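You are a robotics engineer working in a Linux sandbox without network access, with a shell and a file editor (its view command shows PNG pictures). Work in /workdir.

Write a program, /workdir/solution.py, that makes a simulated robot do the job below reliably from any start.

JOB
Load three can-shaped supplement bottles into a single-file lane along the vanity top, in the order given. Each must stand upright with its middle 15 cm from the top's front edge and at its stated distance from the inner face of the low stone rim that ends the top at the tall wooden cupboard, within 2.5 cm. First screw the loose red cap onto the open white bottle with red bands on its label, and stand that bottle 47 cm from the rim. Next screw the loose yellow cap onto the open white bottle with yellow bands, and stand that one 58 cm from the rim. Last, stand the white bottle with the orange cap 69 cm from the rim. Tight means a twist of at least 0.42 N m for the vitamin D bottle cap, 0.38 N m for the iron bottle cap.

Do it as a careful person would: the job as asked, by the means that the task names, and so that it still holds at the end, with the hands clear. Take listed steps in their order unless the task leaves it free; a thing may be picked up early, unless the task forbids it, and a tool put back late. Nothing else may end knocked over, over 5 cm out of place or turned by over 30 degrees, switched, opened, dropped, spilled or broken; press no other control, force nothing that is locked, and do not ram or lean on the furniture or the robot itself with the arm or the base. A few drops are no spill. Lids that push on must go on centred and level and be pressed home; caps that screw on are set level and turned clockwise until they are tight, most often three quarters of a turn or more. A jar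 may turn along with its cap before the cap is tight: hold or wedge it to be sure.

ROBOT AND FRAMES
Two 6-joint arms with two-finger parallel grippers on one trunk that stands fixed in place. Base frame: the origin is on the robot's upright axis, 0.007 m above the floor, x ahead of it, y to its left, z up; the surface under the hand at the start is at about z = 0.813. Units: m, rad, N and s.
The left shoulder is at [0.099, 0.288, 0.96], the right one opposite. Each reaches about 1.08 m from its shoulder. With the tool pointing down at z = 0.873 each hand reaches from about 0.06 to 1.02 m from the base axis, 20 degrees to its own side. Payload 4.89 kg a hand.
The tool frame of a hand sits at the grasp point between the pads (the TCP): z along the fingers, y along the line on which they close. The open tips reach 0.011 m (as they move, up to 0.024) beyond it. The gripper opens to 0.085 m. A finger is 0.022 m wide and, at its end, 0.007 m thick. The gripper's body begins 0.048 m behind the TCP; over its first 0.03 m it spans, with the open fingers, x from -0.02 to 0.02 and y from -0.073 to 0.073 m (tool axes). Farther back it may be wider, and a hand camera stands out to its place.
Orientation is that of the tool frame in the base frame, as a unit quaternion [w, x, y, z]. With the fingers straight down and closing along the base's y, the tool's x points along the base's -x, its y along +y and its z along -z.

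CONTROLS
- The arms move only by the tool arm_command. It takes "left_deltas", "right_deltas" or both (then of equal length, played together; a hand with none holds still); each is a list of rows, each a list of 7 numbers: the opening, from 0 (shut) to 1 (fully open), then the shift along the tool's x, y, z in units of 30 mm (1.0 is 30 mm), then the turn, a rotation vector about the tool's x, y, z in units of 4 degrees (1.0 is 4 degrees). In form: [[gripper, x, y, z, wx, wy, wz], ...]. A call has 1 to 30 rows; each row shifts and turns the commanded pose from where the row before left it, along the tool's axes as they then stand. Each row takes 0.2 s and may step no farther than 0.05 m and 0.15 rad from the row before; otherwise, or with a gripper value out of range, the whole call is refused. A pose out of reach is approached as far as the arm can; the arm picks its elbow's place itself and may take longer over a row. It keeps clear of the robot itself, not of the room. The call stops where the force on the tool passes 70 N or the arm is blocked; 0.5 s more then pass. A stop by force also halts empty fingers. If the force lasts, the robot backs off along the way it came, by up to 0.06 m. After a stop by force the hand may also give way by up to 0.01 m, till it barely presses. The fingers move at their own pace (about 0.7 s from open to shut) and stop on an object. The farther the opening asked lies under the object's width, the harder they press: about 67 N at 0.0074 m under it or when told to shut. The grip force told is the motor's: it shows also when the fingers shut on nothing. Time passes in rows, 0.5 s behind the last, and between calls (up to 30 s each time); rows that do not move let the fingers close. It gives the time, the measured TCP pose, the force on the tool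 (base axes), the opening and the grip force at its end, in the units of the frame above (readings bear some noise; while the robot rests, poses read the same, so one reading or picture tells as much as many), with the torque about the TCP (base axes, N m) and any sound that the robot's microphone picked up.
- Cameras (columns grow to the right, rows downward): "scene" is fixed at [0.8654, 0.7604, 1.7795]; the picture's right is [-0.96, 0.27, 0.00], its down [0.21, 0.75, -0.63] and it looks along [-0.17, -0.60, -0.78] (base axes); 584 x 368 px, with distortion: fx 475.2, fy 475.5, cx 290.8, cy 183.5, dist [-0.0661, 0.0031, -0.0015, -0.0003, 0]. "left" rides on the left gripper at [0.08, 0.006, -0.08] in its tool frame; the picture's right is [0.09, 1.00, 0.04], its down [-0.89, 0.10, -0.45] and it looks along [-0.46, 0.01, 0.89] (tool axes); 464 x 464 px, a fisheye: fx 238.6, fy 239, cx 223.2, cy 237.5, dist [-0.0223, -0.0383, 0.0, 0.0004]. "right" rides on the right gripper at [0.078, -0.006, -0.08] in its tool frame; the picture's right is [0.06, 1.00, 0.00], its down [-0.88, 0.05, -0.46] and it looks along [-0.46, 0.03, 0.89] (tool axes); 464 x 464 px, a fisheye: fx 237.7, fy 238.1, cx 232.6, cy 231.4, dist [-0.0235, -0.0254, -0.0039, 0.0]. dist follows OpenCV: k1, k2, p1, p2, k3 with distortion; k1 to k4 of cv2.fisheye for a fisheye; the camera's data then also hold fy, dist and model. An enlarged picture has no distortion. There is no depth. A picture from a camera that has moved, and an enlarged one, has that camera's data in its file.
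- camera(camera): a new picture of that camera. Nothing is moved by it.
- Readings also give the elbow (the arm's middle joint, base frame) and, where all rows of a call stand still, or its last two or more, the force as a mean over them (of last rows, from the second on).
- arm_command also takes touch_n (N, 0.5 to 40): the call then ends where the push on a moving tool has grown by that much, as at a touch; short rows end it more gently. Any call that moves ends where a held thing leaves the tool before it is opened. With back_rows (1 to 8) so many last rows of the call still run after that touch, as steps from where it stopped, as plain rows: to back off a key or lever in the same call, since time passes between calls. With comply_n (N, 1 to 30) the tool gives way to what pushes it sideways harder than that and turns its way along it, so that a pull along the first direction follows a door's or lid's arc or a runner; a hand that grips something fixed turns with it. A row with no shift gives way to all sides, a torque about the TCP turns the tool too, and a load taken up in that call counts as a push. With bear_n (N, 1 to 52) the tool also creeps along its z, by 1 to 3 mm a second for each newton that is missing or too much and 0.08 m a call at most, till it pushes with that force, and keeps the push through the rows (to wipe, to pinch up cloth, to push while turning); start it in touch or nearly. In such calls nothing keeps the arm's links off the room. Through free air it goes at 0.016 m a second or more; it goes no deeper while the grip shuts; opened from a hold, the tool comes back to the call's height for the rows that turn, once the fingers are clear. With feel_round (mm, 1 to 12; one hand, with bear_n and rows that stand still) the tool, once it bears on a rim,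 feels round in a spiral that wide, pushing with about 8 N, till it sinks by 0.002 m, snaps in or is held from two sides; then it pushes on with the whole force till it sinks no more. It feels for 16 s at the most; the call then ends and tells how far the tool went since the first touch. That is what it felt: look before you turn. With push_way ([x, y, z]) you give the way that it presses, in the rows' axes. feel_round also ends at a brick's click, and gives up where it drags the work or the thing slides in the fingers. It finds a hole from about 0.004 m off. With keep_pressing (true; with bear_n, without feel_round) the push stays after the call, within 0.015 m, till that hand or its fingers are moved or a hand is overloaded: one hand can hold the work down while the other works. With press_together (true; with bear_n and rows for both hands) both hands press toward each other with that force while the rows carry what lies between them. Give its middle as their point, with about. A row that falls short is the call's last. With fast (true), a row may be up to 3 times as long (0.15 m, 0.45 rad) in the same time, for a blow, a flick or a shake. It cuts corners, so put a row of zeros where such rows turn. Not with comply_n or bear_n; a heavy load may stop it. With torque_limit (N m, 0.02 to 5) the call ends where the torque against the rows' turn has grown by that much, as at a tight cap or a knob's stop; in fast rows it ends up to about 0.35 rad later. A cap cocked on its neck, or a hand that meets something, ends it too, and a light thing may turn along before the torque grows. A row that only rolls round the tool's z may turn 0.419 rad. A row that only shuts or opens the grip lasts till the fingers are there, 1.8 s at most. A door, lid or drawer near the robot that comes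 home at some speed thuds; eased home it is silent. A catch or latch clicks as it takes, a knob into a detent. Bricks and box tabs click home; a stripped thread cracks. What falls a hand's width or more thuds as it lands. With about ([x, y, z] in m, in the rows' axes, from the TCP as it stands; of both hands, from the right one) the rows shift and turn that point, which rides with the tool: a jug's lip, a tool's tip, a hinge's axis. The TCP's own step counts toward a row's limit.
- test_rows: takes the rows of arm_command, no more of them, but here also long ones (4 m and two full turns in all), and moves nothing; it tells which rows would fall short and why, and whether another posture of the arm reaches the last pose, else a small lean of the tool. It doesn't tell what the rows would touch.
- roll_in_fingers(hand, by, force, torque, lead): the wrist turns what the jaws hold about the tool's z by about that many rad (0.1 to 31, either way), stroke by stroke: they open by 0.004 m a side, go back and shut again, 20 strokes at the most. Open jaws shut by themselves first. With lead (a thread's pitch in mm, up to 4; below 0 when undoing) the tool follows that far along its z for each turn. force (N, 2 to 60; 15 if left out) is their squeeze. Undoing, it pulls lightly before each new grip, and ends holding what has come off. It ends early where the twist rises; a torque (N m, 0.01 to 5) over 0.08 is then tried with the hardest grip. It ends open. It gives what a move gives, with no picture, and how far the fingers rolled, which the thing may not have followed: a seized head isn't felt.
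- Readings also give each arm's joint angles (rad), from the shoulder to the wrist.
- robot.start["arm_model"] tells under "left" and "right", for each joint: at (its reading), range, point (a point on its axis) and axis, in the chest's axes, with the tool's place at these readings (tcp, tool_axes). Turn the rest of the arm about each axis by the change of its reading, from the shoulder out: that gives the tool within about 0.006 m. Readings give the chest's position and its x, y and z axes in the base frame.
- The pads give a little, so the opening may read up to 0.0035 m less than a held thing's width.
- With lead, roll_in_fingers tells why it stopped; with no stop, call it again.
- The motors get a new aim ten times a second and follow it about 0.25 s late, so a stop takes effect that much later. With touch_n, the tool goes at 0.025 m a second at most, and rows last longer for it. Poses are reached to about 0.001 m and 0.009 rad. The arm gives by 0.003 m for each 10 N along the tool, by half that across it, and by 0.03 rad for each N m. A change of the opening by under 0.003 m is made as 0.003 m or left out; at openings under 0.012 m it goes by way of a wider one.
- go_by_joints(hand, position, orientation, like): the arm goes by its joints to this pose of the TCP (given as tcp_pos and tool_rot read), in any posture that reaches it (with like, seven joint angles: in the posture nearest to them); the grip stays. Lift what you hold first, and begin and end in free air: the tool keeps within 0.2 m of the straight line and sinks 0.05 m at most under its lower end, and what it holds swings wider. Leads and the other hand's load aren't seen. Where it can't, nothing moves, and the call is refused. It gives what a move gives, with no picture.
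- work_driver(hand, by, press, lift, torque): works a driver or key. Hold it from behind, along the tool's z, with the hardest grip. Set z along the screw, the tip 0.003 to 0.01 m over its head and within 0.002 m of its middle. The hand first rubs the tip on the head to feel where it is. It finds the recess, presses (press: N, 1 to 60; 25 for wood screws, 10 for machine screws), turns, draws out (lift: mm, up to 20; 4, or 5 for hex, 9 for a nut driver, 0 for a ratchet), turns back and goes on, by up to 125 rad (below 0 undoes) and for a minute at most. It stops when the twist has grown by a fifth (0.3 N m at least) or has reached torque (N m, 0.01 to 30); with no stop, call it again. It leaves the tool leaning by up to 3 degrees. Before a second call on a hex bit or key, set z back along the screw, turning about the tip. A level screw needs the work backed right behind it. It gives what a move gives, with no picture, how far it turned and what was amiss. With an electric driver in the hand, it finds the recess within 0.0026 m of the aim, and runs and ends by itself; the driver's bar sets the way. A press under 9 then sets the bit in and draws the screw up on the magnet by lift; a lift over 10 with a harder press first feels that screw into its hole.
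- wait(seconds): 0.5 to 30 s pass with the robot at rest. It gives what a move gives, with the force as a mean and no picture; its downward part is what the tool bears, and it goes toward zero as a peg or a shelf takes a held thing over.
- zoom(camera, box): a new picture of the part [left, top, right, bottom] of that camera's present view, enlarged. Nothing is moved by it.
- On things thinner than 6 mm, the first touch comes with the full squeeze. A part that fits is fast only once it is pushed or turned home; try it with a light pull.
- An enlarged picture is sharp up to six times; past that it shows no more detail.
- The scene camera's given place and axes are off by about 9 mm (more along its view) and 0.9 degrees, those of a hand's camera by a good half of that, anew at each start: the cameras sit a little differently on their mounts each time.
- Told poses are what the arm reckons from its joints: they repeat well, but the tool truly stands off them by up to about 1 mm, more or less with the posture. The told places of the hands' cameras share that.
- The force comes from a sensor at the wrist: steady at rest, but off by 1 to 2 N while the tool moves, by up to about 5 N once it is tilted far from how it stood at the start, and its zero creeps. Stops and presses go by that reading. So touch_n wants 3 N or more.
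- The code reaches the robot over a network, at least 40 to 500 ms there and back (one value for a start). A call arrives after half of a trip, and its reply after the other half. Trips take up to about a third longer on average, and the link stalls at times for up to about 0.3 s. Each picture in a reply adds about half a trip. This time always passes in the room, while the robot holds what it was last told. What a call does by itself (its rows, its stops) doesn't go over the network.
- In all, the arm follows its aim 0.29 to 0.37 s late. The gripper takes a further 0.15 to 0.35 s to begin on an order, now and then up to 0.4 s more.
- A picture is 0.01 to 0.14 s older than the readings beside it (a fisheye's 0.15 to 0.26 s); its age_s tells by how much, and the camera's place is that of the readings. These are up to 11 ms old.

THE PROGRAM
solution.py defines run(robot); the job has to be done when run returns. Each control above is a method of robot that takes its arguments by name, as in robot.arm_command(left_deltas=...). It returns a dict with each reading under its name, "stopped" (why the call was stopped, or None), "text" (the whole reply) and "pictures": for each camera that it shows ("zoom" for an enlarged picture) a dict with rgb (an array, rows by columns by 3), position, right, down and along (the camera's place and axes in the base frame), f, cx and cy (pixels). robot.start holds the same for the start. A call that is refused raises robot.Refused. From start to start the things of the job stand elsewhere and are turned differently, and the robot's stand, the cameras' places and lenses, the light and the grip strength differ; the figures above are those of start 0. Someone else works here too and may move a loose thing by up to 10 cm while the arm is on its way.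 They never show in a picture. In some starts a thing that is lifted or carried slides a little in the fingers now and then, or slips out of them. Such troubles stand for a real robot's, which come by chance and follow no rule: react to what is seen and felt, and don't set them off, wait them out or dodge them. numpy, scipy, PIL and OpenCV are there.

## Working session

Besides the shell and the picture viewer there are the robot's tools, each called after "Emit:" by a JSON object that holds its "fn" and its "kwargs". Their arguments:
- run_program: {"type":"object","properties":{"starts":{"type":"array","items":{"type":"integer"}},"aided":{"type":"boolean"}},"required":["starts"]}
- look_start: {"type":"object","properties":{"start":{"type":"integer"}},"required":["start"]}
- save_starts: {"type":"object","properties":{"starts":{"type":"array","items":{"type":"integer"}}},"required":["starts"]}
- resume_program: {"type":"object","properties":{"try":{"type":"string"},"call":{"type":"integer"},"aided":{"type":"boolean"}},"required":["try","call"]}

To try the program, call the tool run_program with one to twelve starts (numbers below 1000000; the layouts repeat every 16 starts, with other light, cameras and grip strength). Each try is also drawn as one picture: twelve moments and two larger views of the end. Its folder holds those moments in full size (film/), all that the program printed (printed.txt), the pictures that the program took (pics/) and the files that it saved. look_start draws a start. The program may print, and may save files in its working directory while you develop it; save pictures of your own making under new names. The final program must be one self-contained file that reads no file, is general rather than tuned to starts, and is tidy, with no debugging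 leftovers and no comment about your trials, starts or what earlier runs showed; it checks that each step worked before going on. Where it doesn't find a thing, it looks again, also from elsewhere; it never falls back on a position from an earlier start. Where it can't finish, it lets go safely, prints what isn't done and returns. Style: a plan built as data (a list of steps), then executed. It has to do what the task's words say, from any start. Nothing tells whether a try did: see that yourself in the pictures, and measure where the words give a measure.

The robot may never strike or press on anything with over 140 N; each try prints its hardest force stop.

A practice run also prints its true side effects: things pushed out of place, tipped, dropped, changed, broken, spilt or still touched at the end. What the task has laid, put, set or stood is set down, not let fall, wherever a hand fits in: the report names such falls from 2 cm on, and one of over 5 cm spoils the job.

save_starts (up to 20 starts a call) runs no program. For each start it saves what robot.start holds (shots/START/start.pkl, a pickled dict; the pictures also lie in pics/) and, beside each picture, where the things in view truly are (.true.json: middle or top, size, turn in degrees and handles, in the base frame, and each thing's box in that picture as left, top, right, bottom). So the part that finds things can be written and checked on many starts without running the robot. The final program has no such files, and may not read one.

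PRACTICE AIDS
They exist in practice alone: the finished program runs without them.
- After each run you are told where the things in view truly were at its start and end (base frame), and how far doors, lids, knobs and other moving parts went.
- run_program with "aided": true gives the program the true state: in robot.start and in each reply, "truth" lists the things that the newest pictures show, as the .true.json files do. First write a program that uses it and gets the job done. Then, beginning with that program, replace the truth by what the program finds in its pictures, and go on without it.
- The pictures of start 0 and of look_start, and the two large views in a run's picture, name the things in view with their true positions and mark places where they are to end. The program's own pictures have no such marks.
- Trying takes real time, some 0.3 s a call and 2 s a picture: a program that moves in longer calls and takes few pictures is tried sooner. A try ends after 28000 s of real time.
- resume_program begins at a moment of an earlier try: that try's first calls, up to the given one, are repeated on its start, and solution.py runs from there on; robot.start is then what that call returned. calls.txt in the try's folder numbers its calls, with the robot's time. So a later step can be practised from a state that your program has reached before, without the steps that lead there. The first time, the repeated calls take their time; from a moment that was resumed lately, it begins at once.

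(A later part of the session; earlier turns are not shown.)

Emit:
{"fn": "run_program", "kwargs": {"starts": [602003,613012,624021,635032,646044,657053,668003,679012,690021,701032]}}

```text
start 602003: the program ran to its end; ended at 711 s after 331 calls; force stops 0; side effects: none; picture: runs/030_start602003/film.png
truly, at the start (base frame, m): iron bottle middle [0.586, 0.219, 0.853], turned -108.0 degrees; middle of the vanity top top [0.812, 0.187, 0.813], turned -85.0 degrees; vitamin D bottle middle [0.562, 0.352, 0.857], turned -3.0 degrees; vitamin C bottle middle [0.949, 0.019, 0.85], turned -81.0 degrees; cough syrup cap middle [0.532, -0.22, 0.901], turned -164.0 degrees; antacid flip lid middle [0.584, -0.257, 0.934], turned to -0.0 degrees (shut 0.0, open 165.0); antacid bottle cap middle [0.584, -0.257, 0.926], turned -115.0 degrees; cough syrup bottle middle [0.532, -0.22, 0.86], turned -164.0 degrees; antacid bottle middle [0.584, -0.257, 0.871], turned -115.0 degrees; cream carton scrap middle [0.572, -0.351, 0.878], turned 12.0 degrees; caplet blister middle [0.57, -0.351, 0.874], turned -82.0 degrees; caplet blister middle [0.564, -0.358, 0.867], turned -76.0 degrees; caplet blister middle [0.573, -0.35, 0.86], turned -69.0 degrees; caplet blister middle [0.574, -0.348, 0.853], turned -93.0 degrees; saline packet middle [0.675, -0.345, 0.867], turned 101.0 degrees; iron bottle cap middle [0.698, 0.192, 0.819], turned -37.0 degrees
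truly, at the end (base frame, m): iron bottle middle [0.645, -0.14, 0.853], turned -107.0 degrees; middle of the vanity top top [0.812, 0.187, 0.813], turned -85.0 degrees; vitamin D bottle middle [0.635, -0.03, 0.857], turned 1.0 degrees; vitamin C bottle middle [0.626, 0.08, 0.85], turned -97.0 degrees; antacid flip lid middle [0.584, -0.257, 0.934], turned to -0.0 degrees (shut 0.0, open 165.0); antacid bottle cap middle [0.584, -0.257, 0.926], turned -115.0 degrees; cream carton scrap middle [0.572, -0.351, 0.878], turned 12.0 degrees; caplet blister middle [0.57, -0.351, 0.874], turned -82.0 degrees; caplet blister middle [0.564, -0.358, 0.867], turned -76.0 degrees; cough syrup cap middle [0.532, -0.22, 0.901], turned -164.0 degrees; caplet blister middle [0.573, -0.35, 0.86], turned -69.0 degrees; cotton swab middle [0.571, -0.422, 0.852], turned -79.0 degrees; caplet blister middle [0.574, -0.348, 0.853], turned -93.0 degrees; cold sore gel tube middle [0.589, -0.417, 0.855], turned 10.0 degrees; antacid bottle middle [0.584, -0.257, 0.871], turned -115.0 degrees; softgel blister middle [0.598, -0.492, 0.853], turned -86.0 degrees
truly, parts that move: antacid flip lid turns from 0 (shut) to 165 (open) degrees: -0 at the start, -0 to -0 on the way, -0 at the end; thermometer key slides from 0 (shut) to 2 (open) mm: -0 at the start, -0 to -0 on the way, -0 at the end; print key slides from 0 (shut) to 2 (open) mm: -0 at the start, -0 to -0 on the way, -0 at the end; next name key slides from 0 (shut) to 2 (open) mm: -0 at the start, -0 to -0 on the way, -0 at the end; printer power key slides from 0 (shut) to 2 (open) mm: -0 at the start, -0 to -0 on the way, -0 at the end; tape cover turns from 0 (shut) to 115 (open) degrees: -0 at the start, -0 to -0 on the way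, -0 at the end; green carton flap turns from 0 (shut) to 95 (open) degrees: 62 at the start, 62 to 62 on the way, 62 at the end; Monday lid turns from 0 (shut) to 125 (open) degrees: -0 at the start, -0 to -0 on the way, -0 at the end
Done: screw the red cap onto the bottle with red bands.
Done: stand that bottle 47 cm from the rim.
Done: screw the yellow cap onto the bottle with yellow bands.
Done: stand that bottle 58 cm from the rim.
Done: stand the bottle with the orange cap 69 cm from the rim.
All three bottles stand capped in the lane.

start 613012: the program ran to its end; ended at 745 s after 355 calls; force stops 0; side effects: none; picture: runs/030_start613012/film.png
truly, at the start (base frame, m): iron bottle middle [0.59, 0.01, 0.87], turned -91.0 degrees; middle of the vanity top top [0.843, 0.001, 0.83], turned -97.0 degrees; vitamin D bottle middle [0.592, 0.322, 0.874], turned -120.0 degrees; vitamin C bottle middle [0.934, -0.18, 0.867], turned -92.0 degrees; antacid flip lid middle [0.536, -0.39, 0.95], turned to -0.0 degrees (shut 0.0, open 165.0); antacid bottle cap middle [0.536, -0.39, 0.943], turned -154.0 degrees; cough syrup cap middle [0.498, -0.338, 0.918], turned -175.0 degrees; antacid bottle middle [0.536, -0.39, 0.888], turned -154.0 degrees; cough syrup bottle middle [0.498, -0.338, 0.877], turned -175.0 degrees; saline packet middle [0.603, -0.492, 0.884], turned 90.0 degrees; saline packet middle [0.603, -0.496, 0.881], turned 90.0 degrees; swab tub lid middle [0.738, -0.472, 0.878], turned -104.0 degrees; saline packet middle [0.603, -0.502, 0.877], turned 90.0 degrees; saline packet middle [0.603, -0.499, 0.874], turned 89.0 degrees; cream carton scrap middle [0.5, -0.478, 0.895], turned 1.0 degrees; green name panel middle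 [0.815, -0.25, 0.855], turned -89.0 degrees
truly, at the end (base frame, m): iron bottle middle [0.614, -0.283, 0.87], turned -96.0 degrees; middle of the vanity top top [0.843, 0.001, 0.83], turned -97.0 degrees; vitamin D bottle middle [0.626, -0.174, 0.874], turned -117.0 degrees; vitamin C bottle middle [0.639, -0.063, 0.867], turned -47.0 degrees; antacid flip lid middle [0.536, -0.39, 0.95], turned to -0.0 degrees (shut 0.0, open 165.0); antacid bottle cap middle [0.536, -0.39, 0.943], turned -154.0 degrees; cough syrup cap middle [0.498, -0.338, 0.918], turned -175.0 degrees; cream carton scrap middle [0.5, -0.478, 0.895], turned 1.0 degrees; caplet blister middle [0.491, -0.483, 0.884], turned -88.0 degrees; antacid bottle middle [0.536, -0.39, 0.888], turned -154.0 degrees; cough syrup bottle middle [0.498, -0.338, 0.877], turned -175.0 degrees; cotton swab middle [0.485, -0.547, 0.869], turned -91.0 degrees; cold sore gel tube middle [0.504, -0.546, 0.873], turned -2.0 degrees; iron bottle cap middle [0.614, -0.283, 0.906], turned -115.0 degrees; medicine organizer case middle [0.544, -0.553, 0.88], turned -91.0 degrees; saline packet middle [0.603, -0.492, 0.884], turned 90.0 degrees
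truly, parts that move: antacid flip lid turns from 0 (shut) to 165 (open) degrees: -0 at the start, -0 to -0 on the way, -0 at the end; scale tare button slides from 0 (shut) to 2 (open) mm: -0 at the start, -0 to -0 on the way, -0 at the end; print key slides from 0 (shut) to 2 (open) mm: -0 at the start, -0 to -0 on the way, -0 at the end; next name key slides from 0 (shut) to 2 (open) mm: -0 at the start, -0 to -0 on the way, -0 at the end; printer power key slides from 0 (shut) to 2 (open) mm: -0 at the start, -0 to -0 on the way, -0 at the end; thermometer key slides from 0 (shut) to 2 (open) mm: -0 at the start, -0 to -0 on the way, -0 at the end; tape cover turns from 0 (shut) to 115 (open) degrees: -0 at the start, -0 to -0 on the way, -0 at the end; Monday lid turns from 0 (shut) to 125 (open) degrees: -0 at the start, -0 to -0 on the way, -0 at the end
Done: screw the red cap onto the bottle with red bands.
Done: stand that bottle 47 cm from the rim.
Done: screw the yellow cap onto the bottle with yellow bands.
Done: stand that bottle 58 cm from the rim.
Done: stand the bottle with the orange cap 69 cm from the rim.
All three bottles stand capped in the lane.

start 624021: the program ran to its end; ended at 681 s after 342 calls; force stops 0; side effects: none; picture: runs/030_start624021/film.png
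truly, at the start (base frame, m): iron bottle middle [0.57, 0.12, 0.859], turned -80.0 degrees; middle of the vanity top top [0.815, 0.052, 0.819], turned -92.0 degrees; vitamin D bottle middle [0.569, 0.034, 0.863], turned -64.0 degrees; vitamin C bottle middle [0.923, -0.12, 0.857], turned -92.0 degrees; antacid flip lid middle [0.544, -0.368, 0.94], turned to -0.0 degrees (shut 0.0, open 165.0); cough syrup cap middle [0.492, -0.316, 0.908], turned -103.0 degrees; antacid bottle cap middle [0.545, -0.368, 0.933], turned -148.0 degrees; cough syrup bottle middle [0.492, -0.316, 0.866], turned -103.0 degrees; antacid bottle middle [0.545, -0.368, 0.878], turned -148.0 degrees; vitamin D bottle cap middle [0.691, 0.206, 0.826], turned -71.0 degrees; cream carton scrap middle [0.513, -0.454, 0.885], turned 6.0 degrees; caplet blister middle [0.511, -0.453, 0.881], turned -89.0 degrees; iron bottle cap middle [0.7, 0.079, 0.826], turned -119.0 degrees; caplet blister middle [0.504, -0.459, 0.873], turned -83.0 degrees; caplet blister middle [0.514, -0.452, 0.866], turned -76.0 degrees; caplet blister middle [0.515, -0.45, 0.859], turned -100.0 degrees
truly, at the end (base frame, m): iron bottle middle [0.61, -0.251, 0.859], turned -95.0 degrees; middle of the vanity top top [0.815, 0.052, 0.819], turned -92.0 degrees; vitamin D bottle middle [0.612, -0.142, 0.863], turned -65.0 degrees; vitamin C bottle middle [0.617, -0.031, 0.857], turned -61.0 degrees; antacid flip lid middle [0.544, -0.368, 0.94], turned to -0.0 degrees (shut 0.0, open 165.0); antacid bottle cap middle [0.545, -0.368, 0.933], turned -148.0 degrees; cough syrup cap middle [0.492, -0.316, 0.908], turned -103.0 degrees; cream carton scrap middle [0.513, -0.454, 0.885], turned 6.0 degrees; caplet blister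 middle [0.511, -0.453, 0.881], turned -89.0 degrees; caplet blister middle [0.504, -0.459, 0.873], turned -83.0 degrees; caplet blister middle [0.514, -0.452, 0.866], turned -76.0 degrees; cough syrup bottle middle [0.492, -0.316, 0.866], turned -103.0 degrees; caplet blister middle [0.515, -0.45, 0.859], turned -100.0 degrees; antacid bottle middle [0.545, -0.368, 0.878], turned -148.0 degrees; cotton swab middle [0.504, -0.524, 0.858], turned -86.0 degrees; cold sore gel tube middle [0.522, -0.521, 0.862], turned 3.0 degrees
truly, parts that move: antacid flip lid turns from 0 (shut) to 165 (open) degrees: -0 at the start, -0 to -0 on the way, -0 at the end; printer power key slides from 0 (shut) to 2 (open) mm: -0 at the start, -0 to -0 on the way, -0 at the end; scale tare button slides from 0 (shut) to 2 (open) mm: -0 at the start, -0 to -0 on the way, -0 at the end; next name key slides from 0 (shut) to 2 (open) mm: -0 at the start, -0 to -0 on the way, -0 at the end; print key slides from 0 (shut) to 2 (open) mm: -0 at the start, -0 to -0 on the way, -0 at the end; tape cover turns from 0 (shut) to 115 (open) degrees: -0 at the start, -0 to -0 on the way, -0 at the end; thermometer key slides from 0 (shut) to 2 (open) mm: -0 at the start, -0 to -0 on the way, -0 at the end; Monday lid turns from 0 (shut) to 125 (open) degrees: -0 at the start, -0 to -0 on the way, -0 at the end
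Done: screw the red cap onto the bottle with red bands.
Done: stand that bottle 47 cm from the rim.
Done: screw the yellow cap onto the bottle with yellow bands.
Done: stand that bottle 58 cm from the rim.
Done: stand the bottle with the orange cap 69 cm from the rim.
All three bottles stand capped in the lane.

start 635032: the program ran to its end; ended at 767 s after 370 calls; force stops 0; side effects: none; picture: runs/030_start635032/film.png
truly, at the start (base frame, m): iron bottle middle [0.602, 0.36, 0.853], turned 24.0 degrees; middle of the vanity top top [0.828, 0.109, 0.813], turned -90.0 degrees; vitamin D bottle middle [0.512, 0.457, 0.857], turned 62.0 degrees; vitamin C bottle middle [0.931, -0.076, 0.851], turned -78.0 degrees; printer power key middle [0.792, 0.335, 0.858], slid to -0.0 (shut 0.0, open 0.002); vitamin D tablet middle [0.508, 0.465, 0.823], turned 57.0 degrees; vitamin D tablet middle [0.507, 0.45, 0.823], turned 57.0 degrees; cough syrup cap middle [0.515, -0.271, 0.902], turned -162.0 degrees; next name key middle [0.819, 0.314, 0.858], slid to -0.0 (shut 0.0, open 0.002); teaspoon middle [0.804, 0.492, 0.821], turned 24.0 degrees; tape cover middle [0.879, 0.392, 0.857], turned to -0.0 degrees (shut 0.0, open 115.0); antacid flip lid middle [0.559, -0.323, 0.934], turned to -0.0 degrees (shut 0.0, open 165.0); antacid bottle cap middle [0.559, -0.323, 0.927], turned -96.0 degrees; label printer middle [0.867, 0.347, 0.835], turned -38.0 degrees; print key middle [0.846, 0.293, 0.858], slid to -0.0 (shut 0.0, open 0.002); vitamin D bottle cap middle [0.716, 0.246, 0.82], turned -65.0 degrees
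truly, at the end (base frame, m): iron bottle middle [0.633, -0.201, 0.853], turned 25.0 degrees; middle of the vanity top top [0.828, 0.109, 0.813], turned -90.0 degrees; vitamin D bottle middle [0.632, -0.091, 0.857], turned 58.0 degrees; vitamin C bottle middle [0.632, 0.019, 0.851], turned -77.0 degrees; antacid flip lid middle [0.559, -0.323, 0.934], turned to -0.0 degrees (shut 0.0, open 165.0); antacid bottle cap middle [0.559, -0.323, 0.927], turned -96.0 degrees; cough syrup cap middle [0.515, -0.271, 0.902], turned -162.0 degrees; cream carton scrap middle [0.54, -0.405, 0.879], turned 7.0 degrees; caplet blister middle [0.532, -0.411, 0.867], turned -81.0 degrees; cotton swab middle [0.533, -0.475, 0.852], turned -84.0 degrees; antacid bottle middle [0.559, -0.323, 0.872], turned -96.0 degrees; cold sore gel tube middle [0.552, -0.472, 0.856], turned 5.0 degrees; cough syrup bottle middle [0.515, -0.271, 0.86], turned -162.0 degrees; cold tablet packet middle [0.601, -0.513, 0.877], turned -85.0 degrees; medicine organizer case middle [0.593, -0.475, 0.864], turned -84.0 degrees; spare organizer case lid middle [0.588, -0.469, 0.847], turned to -0.0 degrees (shut 0.0, open 180.0)
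truly, parts that move: printer power key slides from 0 (shut) to 2 (open) mm: -0 at the start, -0 to -0 on the way, -0 at the end; next name key slides from 0 (shut) to 2 (open) mm: -0 at the start, -0 to -0 on the way, -0 at the end; tape cover turns from 0 (shut) to 115 (open) degrees: -0 at the start, -0 to -0 on the way, -0 at the end; antacid flip lid turns from 0 (shut) to 165 (open) degrees: -0 at the start, -0 to -0 on the way, -0 at the end; print key slides from 0 (shut) to 2 (open) mm: -0 at the start, -0 to -0 on the way, -0 at the end; thermometer key slides from 0 (shut) to 2 (open) mm: -0 at the start, -0 to -0 on the way, -0 at the end; Monday lid turns from 0 (shut) to 125 (open) degrees: -0 at the start, -0 to -0 on the way, -0 at the end; Tuesday lid turns from 0 (shut) to 125 (open) degrees: -0 at the start, -0 to -0 on the way, -0 at the end
Done: screw the red cap onto the bottle with red bands.
Done: stand that bottle 47 cm from the rim.
Done: screw the yellow cap onto the bottle with yellow bands.
Done: stand that bottle 58 cm from the rim.
Done: stand the bottle with the orange cap 69 cm from the rim.
All three bottles stand capped in the lane.

start 646044: the program ran to its end; ended at 723 s after 329 calls; force stops 0; side effects: none; picture: runs/030_start646044/film.png
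truly, at the start (base frame, m): iron bottle middle [0.551, 0.074, 0.858], turned -9.0 degrees; middle of the vanity top top [0.85, -0.008, 0.818], turned -93.0 degrees; vitamin D bottle middle [0.584, 0.253, 0.862], turned -117.0 degrees; vitamin C bottle middle [0.945, -0.182, 0.856], turned -103.0 degrees; cough syrup cap middle [0.521, -0.373, 0.907], turned 159.0 degrees; antacid flip lid middle [0.563, -0.422, 0.939], turned to -0.0 degrees (shut 0.0, open 165.0); antacid bottle cap middle [0.563, -0.422, 0.932], turned -102.0 degrees; cough syrup bottle middle [0.521, -0.373, 0.865], turned 159.0 degrees; softgel blister middle [0.747, -0.192, 0.822], turned -78.0 degrees; antacid bottle middle [0.563, -0.422, 0.877], turned -102.0 degrees; vitamin D bottle cap middle [0.731, 0.15, 0.825], turned -34.0 degrees; green carton flap middle [0.819, -0.225, 0.827], turned to 62.0 degrees (shut 0.0, open 95.0); digital thermometer middle [0.775, -0.073, 0.824], turned -132.0 degrees; green name panel middle [0.837, -0.26, 0.844], turned -85.0 degrees; iron bottle cap middle [0.735, 0.024, 0.825], turned -118.0 degrees; green medicine carton middle [0.824, -0.283, 0.829], turned -85.0 degrees
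truly, at the end (base frame, m): iron bottle middle [0.637, -0.309, 0.858], turned -13.0 degrees; middle of the vanity top top [0.85, -0.008, 0.818], turned -93.0 degrees; vitamin D bottle middle [0.643, -0.2, 0.862], turned -117.0 degrees; vitamin C bottle middle [0.649, -0.09, 0.856], turned 16.0 degrees; antacid flip lid middle [0.563, -0.422, 0.939], turned to -0.0 degrees (shut 0.0, open 165.0); cough syrup cap middle [0.521, -0.373, 0.907], turned 159.0 degrees; antacid bottle cap middle [0.563, -0.422, 0.932], turned -102.0 degrees; cream carton scrap middle [0.536, -0.507, 0.884], turned 4.0 degrees; cough syrup bottle middle [0.521, -0.373, 0.865], turned 159.0 degrees; caplet blister middle [0.535, -0.507, 0.88], turned -90.0 degrees; caplet blister middle [0.528, -0.513, 0.873], turned -84.0 degrees; antacid bottle middle [0.563, -0.422, 0.877], turned -102.0 degrees; caplet blister middle [0.538, -0.506, 0.866], turned -77.0 degrees; iron bottle cap middle [0.637, -0.309, 0.895], turned -72.0 degrees; cold sore gel tube middle [0.544, -0.575, 0.861], turned 2.0 degrees; medicine organizer case middle [0.585, -0.58, 0.869], turned -87.0 degrees
truly, parts that move: antacid flip lid turns from 0 (shut) to 165 (open) degrees: -0 at the start, -0 to -0 on the way, -0 at the end; green carton flap turns from 0 (shut) to 95 (open) degrees: 62 at the start, 62 to 62 on the way, 62 at the end; scale tare button slides from 0 (shut) to 2 (open) mm: -0 at the start, -0 to -0 on the way, -0 at the end; print key slides from 0 (shut) to 2 (open) mm: -0 at the start, -0 to -0 on the way, -0 at the end; next name key slides from 0 (shut) to 2 (open) mm: -0 at the start, -0 to -0 on the way, -0 at the end; printer power key slides from 0 (shut) to 2 (open) mm: -0 at the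 start, -0 to -0 on the way, -0 at the end; thermometer key slides from 0 (shut) to 2 (open) mm: -0 at the start, -0 to -0 on the way, -0 at the end; tape cover turns from 0 (shut) to 115 (open) degrees: -0 at the start, -0 to -0 on the way, -0 at the end
Done: screw the red cap onto the bottle with red bands.
Done: stand that bottle 47 cm from the rim.
Done: screw the yellow cap onto the bottle with yellow bands.
Done: stand that bottle 58 cm from the rim.
Done: stand the bottle with the orange cap 69 cm from the rim.
All three bottles stand capped in the lane.

start 657053: the program ran to its end; ended at 810 s after 387 calls; force stops 0; side effects: none; picture: runs/030_start657053/film.png
truly, at the start (base frame, m): iron bottle middle [0.67, 0.299, 0.852], turned -152.0 degrees; middle of the vanity top top [0.873, 0.163, 0.812], turned -87.0 degrees; vitamin D bottle middle [0.63, 0.435, 0.856], turned -107.0 degrees; vitamin C bottle middle [0.988, -0.006, 0.849], turned -96.0 degrees; cough syrup cap middle [0.583, -0.229, 0.9], turned -173.0 degrees; antacid flip lid middle [0.629, -0.284, 0.932], turned to -0.0 degrees (shut 0.0, open 165.0); antacid bottle cap middle [0.629, -0.284, 0.925], turned -93.0 degrees; cough syrup bottle middle [0.583, -0.229, 0.859], turned -173.0 degrees; antacid bottle middle [0.629, -0.284, 0.87], turned -93.0 degrees; vitamin D bottle cap middle [0.745, 0.284, 0.818], turned -87.0 degrees; cream carton scrap middle [0.615, -0.367, 0.877], turned 11.0 degrees; printer power key middle [0.841, 0.383, 0.856], slid to -0.0 (shut 0.0, open 0.002); caplet blister middle [0.607, -0.373, 0.866], turned -78.0 degrees; caplet blister middle [0.616, -0.365, 0.859], turned -71.0 degrees; caplet blister middle [0.617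, -0.363, 0.852], turned -95.0 degrees; softgel blister middle [0.793, -0.027, 0.816], turned -110.0 degrees
truly, at the end (base frame, m): iron bottle middle [0.695, -0.158, 0.852], turned -159.0 degrees; middle of the vanity top top [0.873, 0.163, 0.812], turned -87.0 degrees; vitamin D bottle middle [0.689, -0.048, 0.856], turned -102.0 degrees; vitamin C bottle middle [0.684, 0.062, 0.849], turned -111.0 degrees; antacid flip lid middle [0.629, -0.284, 0.932], turned to -0.0 degrees (shut 0.0, open 165.0); antacid bottle cap middle [0.629, -0.284, 0.925], turned -93.0 degrees; cream carton scrap middle [0.615, -0.367, 0.877], turned 11.0 degrees; cough syrup cap middle [0.583, -0.229, 0.9], turned -173.0 degrees; caplet blister middle [0.607, -0.373, 0.866], turned -78.0 degrees; cold sore gel tube middle [0.63, -0.433, 0.854], turned 8.0 degrees; antacid bottle middle [0.629, -0.284, 0.87], turned -93.0 degrees; cough syrup bottle middle [0.583, -0.229, 0.859], turned -173.0 degrees; softgel blister middle [0.636, -0.508, 0.852], turned -88.0 degrees; cold tablet packet middle [0.682, -0.471, 0.875], turned -82.0 degrees; medicine organizer case middle [0.672, -0.433, 0.862], turned -81.0 degrees; spare organizer case lid middle [0.666, -0.428, 0.845], turned to -0.0 degrees (shut 0.0, open 180.0)
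truly, parts that move: antacid flip lid turns from 0 (shut) to 165 (open) degrees: -0 at the start, -0 to -0 on the way, -0 at the end; printer power key slides from 0 (shut) to 2 (open) mm: -0 at the start, -0 to -0 on the way, -0 at the end; next name key slides from 0 (shut) to 2 (open) mm: -0 at the start, -0 to -0 on the way, -0 at the end; tape cover turns from 0 (shut) to 115 (open) degrees: -0 at the start, -0 to -0 on the way, -0 at the end; print key slides from 0 (shut) to 2 (open) mm: -0 at the start, -0 to -0 on the way, -0 at the end; thermometer key slides from 0 (shut) to 2 (open) mm: -0 at the start, -0 to -0 on the way, -0 at the end; green carton flap turns from 0 (shut) to 95 (open) degrees: 62 at the start, 62 to 62 on the way, 62 at the end; Monday lid turns from 0 (shut) to 125 (open) degrees: -0 at the start, -0 to -0 on the way, -0 at the end
Done: screw the red cap onto the bottle with red bands.
Done: stand that bottle 47 cm from the rim.
Done: screw the yellow cap onto the bottle with yellow bands.
Done: stand that bottle 58 cm from the rim.
Done: stand the bottle with the orange cap 69 cm from the rim.
All three bottles stand capped in the lane.

start 668003: the program ran to its end; ended at 718 s after 358 calls; force stops 0; side effects: none; picture: runs/030_start668003/film.png
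truly, at the start (base frame, m): iron bottle middle [0.586, 0.219, 0.853], turned -108.0 degrees; middle of the vanity top top [0.812, 0.187, 0.813], turned -85.0 degrees; vitamin D bottle middle [0.562, 0.352, 0.857], turned -3.0 degrees; vitamin C bottle middle [0.949, 0.019, 0.85], turned -81.0 degrees; cough syrup cap middle [0.532, -0.22, 0.901], turned -164.0 degrees; antacid flip lid middle [0.584, -0.257, 0.934], turned to -0.0 degrees (shut 0.0, open 165.0); antacid bottle cap middle [0.584, -0.257, 0.926], turned -115.0 degrees; printer power key middle [0.776, 0.475, 0.857], slid to -0.0 (shut 0.0, open 0.002); next name key middle [0.774, 0.441, 0.857], slid to -0.0 (shut 0.0, open 0.002); print key middle [0.771, 0.407, 0.857], slid to -0.0 (shut 0.0, open 0.002); cough syrup bottle middle [0.532, -0.22, 0.86], turned -164.0 degrees; vitamin D bottle cap middle [0.686, 0.319, 0.819], turned -78.0 degrees; antacid bottle middle [0.584, -0.257, 0.871], turned -115.0 degrees; tumbler middle [0.754, 0.639, 0.862], turned -102.0 degrees; teaspoon middle [0.749, 0.56, 0.82], turned -14.0 degrees; label printer middle [0.828, 0.419, 0.835], turned -94.0 degrees
truly, at the end (base frame, m): iron bottle middle [0.643, -0.137, 0.853], turned -108.0 degrees; middle of the vanity top top [0.812, 0.187, 0.813], turned -85.0 degrees; vitamin D bottle middle [0.635, -0.027, 0.857], turned -2.0 degrees; vitamin C bottle middle [0.625, 0.081, 0.85], turned -96.0 degrees; antacid flip lid middle [0.584, -0.257, 0.934], turned to -0.0 degrees (shut 0.0, open 165.0); antacid bottle cap middle [0.584, -0.257, 0.926], turned -115.0 degrees; cream carton scrap middle [0.572, -0.351, 0.878], turned 12.0 degrees; caplet blister middle [0.564, -0.358, 0.867], turned -76.0 degrees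; cough syrup cap middle [0.532, -0.22, 0.901], turned -164.0 degrees; cold sore gel tube middle [0.589, -0.417, 0.855], turned 10.0 degrees; antacid bottle middle [0.584, -0.257, 0.871], turned -115.0 degrees; softgel blister middle [0.598, -0.492, 0.853], turned -86.0 degrees; cough syrup bottle middle [0.532, -0.22, 0.86], turned -164.0 degrees; cold tablet packet middle [0.642, -0.453, 0.876], turned -80.0 degrees; medicine organizer case middle [0.63, -0.416, 0.863], turned -79.0 degrees; cold tablet packet middle [0.646, -0.455, 0.87], turned -80.0 degrees
truly, parts that move: antacid flip lid turns from 0 (shut) to 165 (open) degrees: -0 at the start, -0 to -0 on the way, -0 at the end; printer power key slides from 0 (shut) to 2 (open) mm: -0 at the start, -0 to -0 on the way, -0 at the end; next name key slides from 0 (shut) to 2 (open) mm: -0 at the start, -0 to -0 on the way, -0 at the end; print key slides from 0 (shut) to 2 (open) mm: -0 at the start, -0 to -0 on the way, -0 at the end; thermometer key slides from 0 (shut) to 2 (open) mm: -0 at the start, -0 to -0 on the way, -0 at the end; tape cover turns from 0 (shut) to 115 (open) degrees: -0 at the start, -0 to -0 on the way, -0 at the end; green carton flap turns from 0 (shut) to 95 (open) degrees: 62 at the start, 62 to 62 on the way, 62 at the end; Monday lid turns from 0 (shut) to 125 (open) degrees: -0 at the start, -0 to -0 on the way, -0 at the end
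Done: screw the red cap onto the bottle with red bands.
Done: stand that bottle 47 cm from the rim.
Done: screw the yellow cap onto the bottle with yellow bands.
Done: stand that bottle 58 cm from the rim.
Done: stand the bottle with the orange cap 69 cm from the rim.
All three bottles stand capped in the lane.

start 679012: the program ran to its end; ended at 773 s after 382 calls; force stops 0; side effects: none; picture: runs/030_start679012/film.png
truly, at the start (base frame, m): iron bottle middle [0.59, 0.01, 0.87], turned -91.0 degrees; middle of the vanity top top [0.843, 0.001, 0.83], turned -97.0 degrees; vitamin D bottle middle [0.592, 0.322, 0.874], turned -120.0 degrees; vitamin C bottle middle [0.934, -0.18, 0.867], turned -92.0 degrees; cough syrup cap middle [0.498, -0.338, 0.918], turned -175.0 degrees; antacid flip lid middle [0.536, -0.39, 0.95], turned to -0.0 degrees (shut 0.0, open 165.0); antacid bottle cap middle [0.536, -0.39, 0.943], turned -154.0 degrees; cough syrup bottle middle [0.498, -0.338, 0.877], turned -175.0 degrees; antacid bottle middle [0.536, -0.39, 0.888], turned -154.0 degrees; vitamin D bottle cap middle [0.728, 0.148, 0.836], turned -81.0 degrees; print key middle [0.86, 0.264, 0.874], slid to -0.0 (shut 0.0, open 0.002); cream carton scrap middle [0.5, -0.478, 0.895], turned 1.0 degrees; teaspoon middle [0.819, 0.398, 0.837], turned -21.0 degrees; caplet blister middle [0.491, -0.483, 0.884], turned -88.0 degrees; next name key middle [0.888, 0.283, 0.874], slid to -0.0 (shut 0.0, open 0.002); caplet blister middle [0.502, -0.477, 0.877], turned -81.0 degrees
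truly, at the end (base frame, m): iron bottle middle [0.612, -0.283, 0.87], turned -93.0 degrees; middle of the vanity top top [0.843, 0.001, 0.83], turned -97.0 degrees; vitamin D bottle middle [0.625, -0.175, 0.874], turned -120.0 degrees; vitamin C bottle middle [0.638, -0.065, 0.867], turned -92.0 degrees; antacid flip lid middle [0.536, -0.39, 0.95], turned to -0.0 degrees (shut 0.0, open 165.0); antacid bottle cap middle [0.536, -0.39, 0.943], turned -154.0 degrees; cough syrup cap middle [0.498, -0.338, 0.918], turned -175.0 degrees; cream carton scrap middle [0.5, -0.478, 0.895], turned 1.0 degrees; caplet blister middle [0.491, -0.483, 0.884], turned -88.0 degrees; antacid bottle middle [0.536, -0.39, 0.888], turned -154.0 degrees; cough syrup bottle middle [0.498, -0.338, 0.877], turned -175.0 degrees; cotton swab middle [0.485, -0.547, 0.869], turned -91.0 degrees; cold sore gel tube middle [0.504, -0.546, 0.873], turned -2.0 degrees; iron bottle cap middle [0.612, -0.283, 0.906], turned -85.0 degrees; medicine organizer case middle [0.544, -0.553, 0.88], turned -91.0 degrees; saline packet middle [0.603, -0.492, 0.884], turned 90.0 degrees
truly, parts that move: antacid flip lid turns from 0 (shut) to 165 (open) degrees: -0 at the start, -0 to -0 on the way, -0 at the end; print key slides from 0 (shut) to 2 (open) mm: -0 at the start, -0 to -0 on the way, -0 at the end; next name key slides from 0 (shut) to 2 (open) mm: -0 at the start, -0 to -0 on the way, -0 at the end; scale tare button slides from 0 (shut) to 2 (open) mm: -0 at the start, -0 to -0 on the way, -0 at the end; thermometer key slides from 0 (shut) to 2 (open) mm: -0 at the start, -0 to -0 on the way, -0 at the end; printer power key slides from 0 (shut) to 2 (open) mm: -0 at the start, -0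 to -0 on the way, -0 at the end; tape cover turns from 0 (shut) to 115 (open) degrees: -0 at the start, -0 to -0 on the way, -0 at the end; left drawer slides from 0 (shut) to 340 (open) mm: 0 at the start, 0 to 0 on the way, 0 at the end
Done: screw the red cap onto the bottle with red bands.
Done: stand that bottle 47 cm from the rim.
Done: screw the yellow cap onto the bottle with yellow bands.
Done: stand that bottle 58 cm from the rim.
Done: stand the bottle with the orange cap 69 cm from the rim.
All three bottles stand capped in the lane.

start 690021: the program ran to its end; ended at 659 s after 322 calls; force stops 0; side effects: none; picture: runs/030_start690021/film.png
truly, at the start (base frame, m): iron bottle middle [0.57, 0.12, 0.859], turned -80.0 degrees; middle of the vanity top top [0.815, 0.052, 0.819], turned -92.0 degrees; vitamin D bottle middle [0.569, 0.034, 0.863], turned -64.0 degrees; vitamin C bottle middle [0.923, -0.12, 0.857], turned -92.0 degrees; antacid flip lid middle [0.544, -0.368, 0.94], turned to -0.0 degrees (shut 0.0, open 165.0); cough syrup cap middle [0.492, -0.316, 0.908], turned -103.0 degrees; antacid bottle cap middle [0.545, -0.368, 0.933], turned -148.0 degrees; cough syrup bottle middle [0.492, -0.316, 0.866], turned -103.0 degrees; antacid bottle middle [0.545, -0.368, 0.878], turned -148.0 degrees; vitamin D bottle cap middle [0.691, 0.206, 0.826], turned -71.0 degrees; cream carton scrap middle [0.513, -0.454, 0.885], turned 6.0 degrees; iron bottle cap middle [0.7, 0.079, 0.826], turned -119.0 degrees; caplet blister middle [0.511, -0.453, 0.881], turned -89.0 degrees; printer power key middle [0.781, 0.278, 0.864], slid to -0.0 (shut 0.0, open 0.002); caplet blister middle [0.504, -0.459, 0.873],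 turned -83.0 degrees; caplet blister middle [0.514, -0.452, 0.866], turned -76.0 degrees
truly, at the end (base frame, m): iron bottle middle [0.609, -0.253, 0.859], turned -95.0 degrees; middle of the vanity top top [0.815, 0.052, 0.819], turned -92.0 degrees; vitamin D bottle middle [0.613, -0.142, 0.863], turned -64.0 degrees; vitamin C bottle middle [0.617, -0.032, 0.857], turned -62.0 degrees; antacid flip lid middle [0.544, -0.368, 0.94], turned to -0.0 degrees (shut 0.0, open 165.0); antacid bottle cap middle [0.545, -0.368, 0.933], turned -148.0 degrees; cough syrup cap middle [0.492, -0.316, 0.908], turned -103.0 degrees; cream carton scrap middle [0.513, -0.454, 0.885], turned 6.0 degrees; caplet blister middle [0.511, -0.453, 0.881], turned -89.0 degrees; caplet blister middle [0.504, -0.459, 0.873], turned -83.0 degrees; caplet blister middle [0.514, -0.452, 0.866], turned -76.0 degrees; cough syrup bottle middle [0.492, -0.316, 0.866], turned -103.0 degrees; caplet blister middle [0.515, -0.45, 0.859], turned -100.0 degrees; antacid bottle middle [0.545, -0.368, 0.878], turned -148.0 degrees; cotton swab middle [0.504, -0.524, 0.858], turned -86.0 degrees; cold sore gel tube middle [0.522, -0.521, 0.862], turned 3.0 degrees
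truly, parts that move: antacid flip lid turns from 0 (shut) to 165 (open) degrees: -0 at the start, -0 to -0 on the way, -0 at the end; printer power key slides from 0 (shut) to 2 (open) mm: -0 at the start, -0 to -0 on the way, -0 at the end; scale tare button slides from 0 (shut) to 2 (open) mm: -0 at the start, -0 to -0 on the way, -0 at the end; next name key slides from 0 (shut) to 2 (open) mm: -0 at the start, -0 to -0 on the way, -0 at the end; print key slides from 0 (shut) to 2 (open) mm: -0 at the start, -0 to -0 on the way, -0 at the end; tape cover turns from 0 (shut) to 115 (open) degrees: -0 at the start, -0 to -0 on the way, -0 at the end; thermometer key slides from 0 (shut) to 2 (open) mm: -0 at the start, -0 to -0 on the way, -0 at the end; Monday lid turns from 0 (shut) to 125 (open) degrees: -0 at the start, -0 to -0 on the way, -0 at the end
Done: screw the red cap onto the bottle with red bands.
Done: stand that bottle 47 cm from the rim.
Done: screw the yellow cap onto the bottle with yellow bands.
Done: stand that bottle 58 cm from the rim.
Done: stand the bottle with the orange cap 69 cm from the rim.
All three bottles stand capped in the lane.

start 701032: the program ran to its end; ended at 1180 s after 562 calls; force stops 0; side effects: none; picture: runs/030_start701032/film.png
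truly, at the start (base frame, m): 
truly, at the end (base frame, m): iron bottle middle [0.631, -0.201, 0.853], turned 30.0 degrees; middle of the vanity top top [0.828, 0.11, 0.813], turned -90.0 degrees; vitamin D bottle middle [0.633, -0.09, 0.857], turned 61.0 degrees; vitamin C bottle middle [0.634, 0.018, 0.851], turned -99.0 degrees; antacid flip lid middle [0.559, -0.323, 0.934], turned to -0.0 degrees (shut 0.0, open 165.0); antacid bottle cap middle [0.559, -0.323, 0.927], turned -96.0 degrees; cough syrup cap middle [0.515, -0.271, 0.902], turned -162.0 degrees; cream carton scrap middle [0.54, -0.405, 0.879], turned 7.0 degrees; caplet blister middle [0.539, -0.404, 0.875], turned -87.0 degrees; caplet blister middle [0.532, -0.41, 0.867], turned -81.0 degrees; caplet blister middle [0.542, -0.403, 0.86], turned -74.0 degrees; antacid bottle middle [0.559, -0.323, 0.872], turned -96.0 degrees; cold sore gel tube middle [0.552, -0.472, 0.856], turned 5.0 degrees; cough syrup bottle middle [0.515, -0.271, 0.86], turned -162.0 degrees; cold tablet packet middle [0.602, -0.513, 0.877], turned -85.0 degrees; medicine organizer case middle [0.593, -0.475, 0.864], turned -84.0 degrees
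truly, parts that move: antacid flip lid turns from 0 (shut) to 165 (open) degrees: -0 at the start, -0 to -0 on the way, -0 at the end; printer power key slides from 0 (shut) to 2 (open) mm: -0 at the start, -0 to -0 on the way, -0 at the end; tape cover turns from 0 (shut) to 115 (open) degrees: -0 at the start, -0 to -0 on the way, -0 at the end; next name key slides from 0 (shut) to 2 (open) mm: -0 at the start, -0 to -0 on the way, -0 at the end; print key slides from 0 (shut) to 2 (open) mm: -0 at the start, -0 to -0 on the way, -0 at the end; thermometer key slides from 0 (shut) to 2 (open) mm: -0 at the start, -0 to -0 on the way, -0 at the end; Monday lid turns from 0 (shut) to 125 (open) degrees: -0 at the start, -0 to -0 on the way, -0 at the end; Tuesday lid turns from 0 (shut) to 125 (open) degrees: -0 at the start, -0 to -0 on the way, -0 at the end
Done: screw the red cap onto the bottle with red bands.
Done: stand that bottle 47 cm from the rim.
Done: screw the yellow cap onto the bottle with yellow bands.
Done: stand that bottle 58 cm from the rim.
Setback: the orange bottle slipped out of the fingers.
Setback: the orange bottle slipped out of the fingers.
Done: stand the bottle with the orange cap 69 cm from the rim.
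All three bottles stand capped in the lane.
```

View /workdir/runs/030_start701032/film.png

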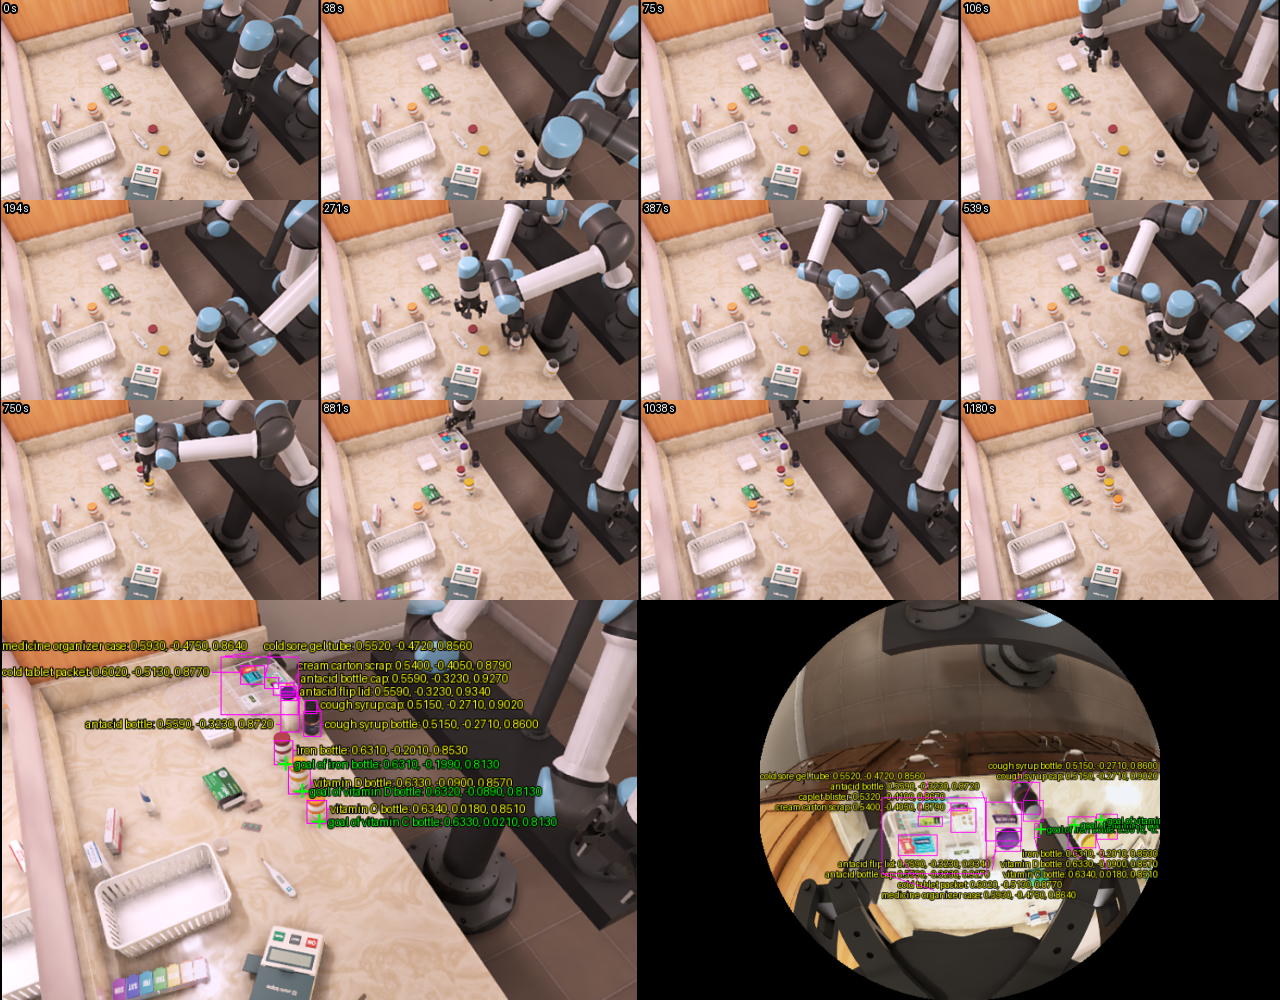

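```bash
cd /workdir && wc -l runs/030_start701032/calls.txt && cut -c1-260 runs/030_start701032/calls.txt | tail -n 250 | head -130
```

```text
562 runs/030_start701032/calls.txt
313 693.3 s arm_command
314 696.7 s arm_command
315 699.0 s arm_command
316 704.6 s go_by_joints
317 705.8 s wait
318 707.4 s arm_command
319 709.9 s go_by_joints
320 711.1 s wait
321 712.9 s arm_command
322 715.5 s arm_command
323 715.7 s zoom
324 718.8 s arm_command
325 719.0 s zoom
326 723.3 s arm_command
327 725.4 s arm_command
328 725.5 s zoom
329 727.5 s arm_command
330 730.1 s arm_command
331 737.0 s arm_command
332 739.0 s arm_command
333 741.6 s arm_command
334 742.8 s wait
335 744.6 s arm_command
336 746.5 s arm_command
337 749.5 s arm_command
338 751.8 s arm_command
339 751.9 s zoom
340 756.2 s go_by_joints
341 757.4 s wait
342 759.2 s arm_command
343 762.9 s go_by_joints
344 764.1 s wait
345 765.9 s arm_command
346 768.5 s arm_command
347 768.7 s zoom
348 771.8 s arm_command
349 772.0 s zoom
350 776.1 s arm_command
351 778.1 s arm_command
352 778.3 s zoom
353 780.2 s arm_command
354 782.2 s arm_command
355 783.8 s arm_command
356 784.9 s wait
357 786.8 s arm_command
358 789.4 s arm_command
359 791.6 s arm_command
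360 795.1 s go_by_joints
361 796.2 s wait
362 798.1 s arm_command
363 802.1 s arm_command
364 802.3 s zoom
365 805.0 s arm_command
366 805.2 s zoom
367 807.9 s arm_command
368 808.0 s zoom
369 810.7 s arm_command
370 810.9 s zoom
371 813.8 s arm_command
372 814.0 s zoom
373 816.7 s arm_command
374 816.9 s zoom
375 819.6 s arm_command
376 819.7 s zoom
377 822.4 s arm_command
378 822.6 s zoom
379 826.3 s arm_command
380 826.5 s zoom
381 829.8 s arm_command
382 830.0 s zoom
383 832.9 s arm_command
384 833.1 s zoom
385 836.0 s arm_command
386 836.1 s zoom
387 839.0 s arm_command
388 839.2 s zoom
389 842.3 s arm_command
390 842.5 s zoom
391 845.4 s arm_command
392 845.6 s zoom
393 848.5 s arm_command
394 848.7 s zoom
395 851.4 s arm_command
396 851.5 s zoom
397 854.2 s arm_command
398 854.4 s zoom
399 857.6 s go_by_joints
400 858.8 s wait
401 861.8 s arm_command
402 862.0 s zoom
403 864.7 s arm_command
404 864.9 s zoom
405 867.6 s arm_command
406 867.8 s zoom
407 870.6 s arm_command
408 870.8 s zoom
409 873.3 s arm_command
410 873.5 s zoom
411 876.2 s arm_command
412 876.4 s zoom
413 880.9 s arm_command
414 881.0 s zoom
415 884.3 s arm_command
416 884.5 s zoom
417 890.8 s arm_command
418 891.0 s zoom
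419 893.7 s arm_command
420 893.9 s zoom
421 897.6 s arm_command
422 897.8 s zoom
423 900.5 s arm_command
424 900.6 s zoom
425 903.5 s arm_command
426 903.7 s zoom
427 906.4 s arm_command
428 906.6 s zoom
429 909.1 s arm_command
430 909.2 s zoom
431 911.8 s arm_command
432 911.9 s zoom
433 914.4 s arm_command
434 914.6 s zoom
435 934.2 s go_by_joints
436 935.4 s wait
437 940.4 s go_by_joints
438 941.5 s wait
439 943.3 s arm_command
440 946.0 s arm_command
441 946.1 s zoom
442 949.3 s arm_command
```

```bash
cd /workdir && grep -n "slipped" solution.py; grep -n "^def \|^class \|    def " solution.py | sed -n 1,200p
```

```text
1378:            raise Setback(f"the {name} slipped out of the fingers")
21:class Setback(Exception):
34:def spin(vector):
38:def spin_between(first, second):
43:def heading(angle):
47:def bearing(vector):
51:def wrap(angle):
55:def at_height(point, z):
59:def apart(first, second):
64:def downward(yaw=0.0, lean=0.0):
69:def pointing(azimuth, lean):
74:class Grid:
77:    def __init__(self, low, high, cell):
83:    def place(self, index):
86:    def index(self, points):
94:class Mount:
100:class View:
103:    def __init__(self, picture, mount, hand=None):
114:    def eye(self):
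118:    def matrix(self):
121:    def pixels(self, points):
125:    def rays(self, pixels):
131:    def on_level(self, pixels, z):
135:    def mask_fingers(self, slack):
150:    def mask_balls(self, balls, within):
158:    def sample(self, image, points):
167:    def flatten(self, image, grid, z):
178:    def grey(self):
183:    def soft(self):
187:    def stone(self):
192:    def tints(self, points):
198:    def pale(self):
204:def blur(image, sigma):
208:def texture(image, fine, coarse, floor):
215:def densest(values, width):
223:def rough_top_height(views):
247:def shared_patches(views, z, leeway):
283:def calibrate(views, mounts):
287:    def misfit(unknowns, pairs):
331:class Thing:
345:    def is_cap(self):
349:    def girth(self):
354:    def footprint(self):
359:def slopes(view, image, grid, z):
367:def edge_levels(views, grid, levels, pixels):
389:def relief(views, grid, top):
410:def find_discs(views, grid, levels, radii, least):
432:def warmth(tints):
438:def lid_tint(views, centre, radius):
446:def wall_tints(views, bottle, heights):
458:def outline(view, thing, tilt=np.eye(3)):
465:def edge_pixels(view, thing, tilt, reach):
477:def fit_outline(views, thing, free, leeway=0.006):
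484:    def changed(amounts):
489:    def misfit(amounts, edges):
523:def fit_disc(views, centre, radius, top):
536:def colour_of(views, thing, top):
555:def hollowness(views, cap):
564:def find_lying_bottle(views, places, top, length):
568:    def scores(poses):
584:    def best_of(poses):
598:def find_things(views, grid, top):
613:def find_front_edge(views, grid, top):
632:def find_rim(views, edge, inward):
658:def tip_reach(width):
663:def hand_balls(width):
677:def placed(balls, position, axes):
681:class Chain:
684:    def __init__(self, name):
689:    def _frames(joints):
702:    def solve(self, position, axes, flipped=False):
726:    def balls(self, joints, width):
742:def between(start, end, step, turn):
751:class Arm:
754:    def __init__(self, robot, name, readings):
765:    def read(self, what):
769:    def position(self):
773:    def axes(self):
777:    def joints(self):
781:    def opening(self):
785:    def holds(self):
790:    def balls(self):
793:    def _note(self, reply):
797:    def row(self, shift=(0, 0, 0), turn=(0, 0, 0)):
801:    def play(self, rows, **options):
810:    def rest(self, seconds=0.5):
813:    def follow(self, poses, speed=0.2, **options):
825:    def glide(self, position, axes=None, speed=0.2, **options):
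831:    def ease(self, position, axes):
839:    def touch(self, position, axes, speed=0.01):
843:    def swing(self, position, axes, flipped=False):
857:    def jaws(self, width):
861:    def look(self, window=WIDE_WINDOW):
874:    def look_at(self, point, radius):
897:class Grasp:
908:    def position(self):
912:    def pose(self):
916:    def strain(self):
922:    def way_in(self, top):
926:    def moved(self, place):
929:    def turned(self, angle):
932:    def sweep(self, poses):
944:def lowest(balls):
948:def gap_between_arms(moving, still):
956:class Room:
964:    def __post_init__(self):
980:    def thing(self, name):
985:    def ranked(self, ways):
990:    def new_places(self, earlier):
995:    def lane_place(self, from_rim, from_edge):
998:    def gap(self, balls, but=()):
1010:    def open_ground(self, height, but):
1019:    def least_shift(self, names, suits):
1035:    def route(self, name, goal, lift):
1053:    def cap_grasp(arm, cap, yaw):
1058:    def side_grasp(self, arm, bottle, azimuth, flipped):
1064:    def carrying_grasp(self, arm, thing, yaw, lean):
1073:    def sight_gap(self, grasp, name):
1079:    def entry_gap(self, grasp, name):
1083:    def plan_carry(self, arms, name, goal):
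1113:    def quarter_turns(self, arm, thing, azimuth, axes):
1129:    def rightings(self, arms, name):
1144:    def cappings(self, arms, name, cap_name=None, least=0.004):
1182:def roominess(gaps):
1188:def cap_way(hold, turn, take):
1226:class Worker:
1229:    def __init__(self, robot):
1238:    def other(self, arm):
1241:    def choose(self, ways, purpose):
1249:    def look_over(self, arm, offset):
1259:    def find_frame(self, views, offset):
1269:    def name_of(self, thing, top):
1281:    def survey(self, attempt):
1299:    def sight(self, name, *views, free=SLIDING):
1312:    def view_of(self, arm, name):
1322:    def park(arm):
1327:    def come_near(self, grasp):
1335:    def take(self, grasp, name):
1350:    def grip(arm, width):
1359:    def withdraw(self, arm):
1373:    def bear(arm, name, way):
1383:    def set_down(arm, grasp):
1389:    def put_back(self, arm):
1400:    def carry(self, name, goal):
1419:    def shift(self, names, suits):
1426:    def set_upright(self, name):
1428:        def suits(room):
1449:    def fallen(self):
1453:    def let_go(self):
1463:    def plan_capping(self, name, cap_name):
1472:    def find_mouth(self, turn, name):
1481:    def rise_in_fingers(self, arm, name, offset):
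1493:    def set_cap_on(self, hold, turn, take, name):
1510:    def take_over(self, turn, name):
1520:    def seat(arm, level):
1529:    def wind_back(self, turn, height, width):
1537:    def run_down(self, turn):
1549:    def tighten(holder, turn, twist):
1572:    def check_seat(self, turn, name):
1585:    def screw_on(self, colour, twist):
1606:    def is_tight(self, colour, **_):
1610:    def stand(self, colour, from_rim, from_edge):
1619:    def stands(self, colour, from_rim, from_edge):
1624:    def inspect(self):
1638:class Step:
1661:def undone_steps(worker):
1665:def work_through(worker, attempt):
1682:def run(robot):
```

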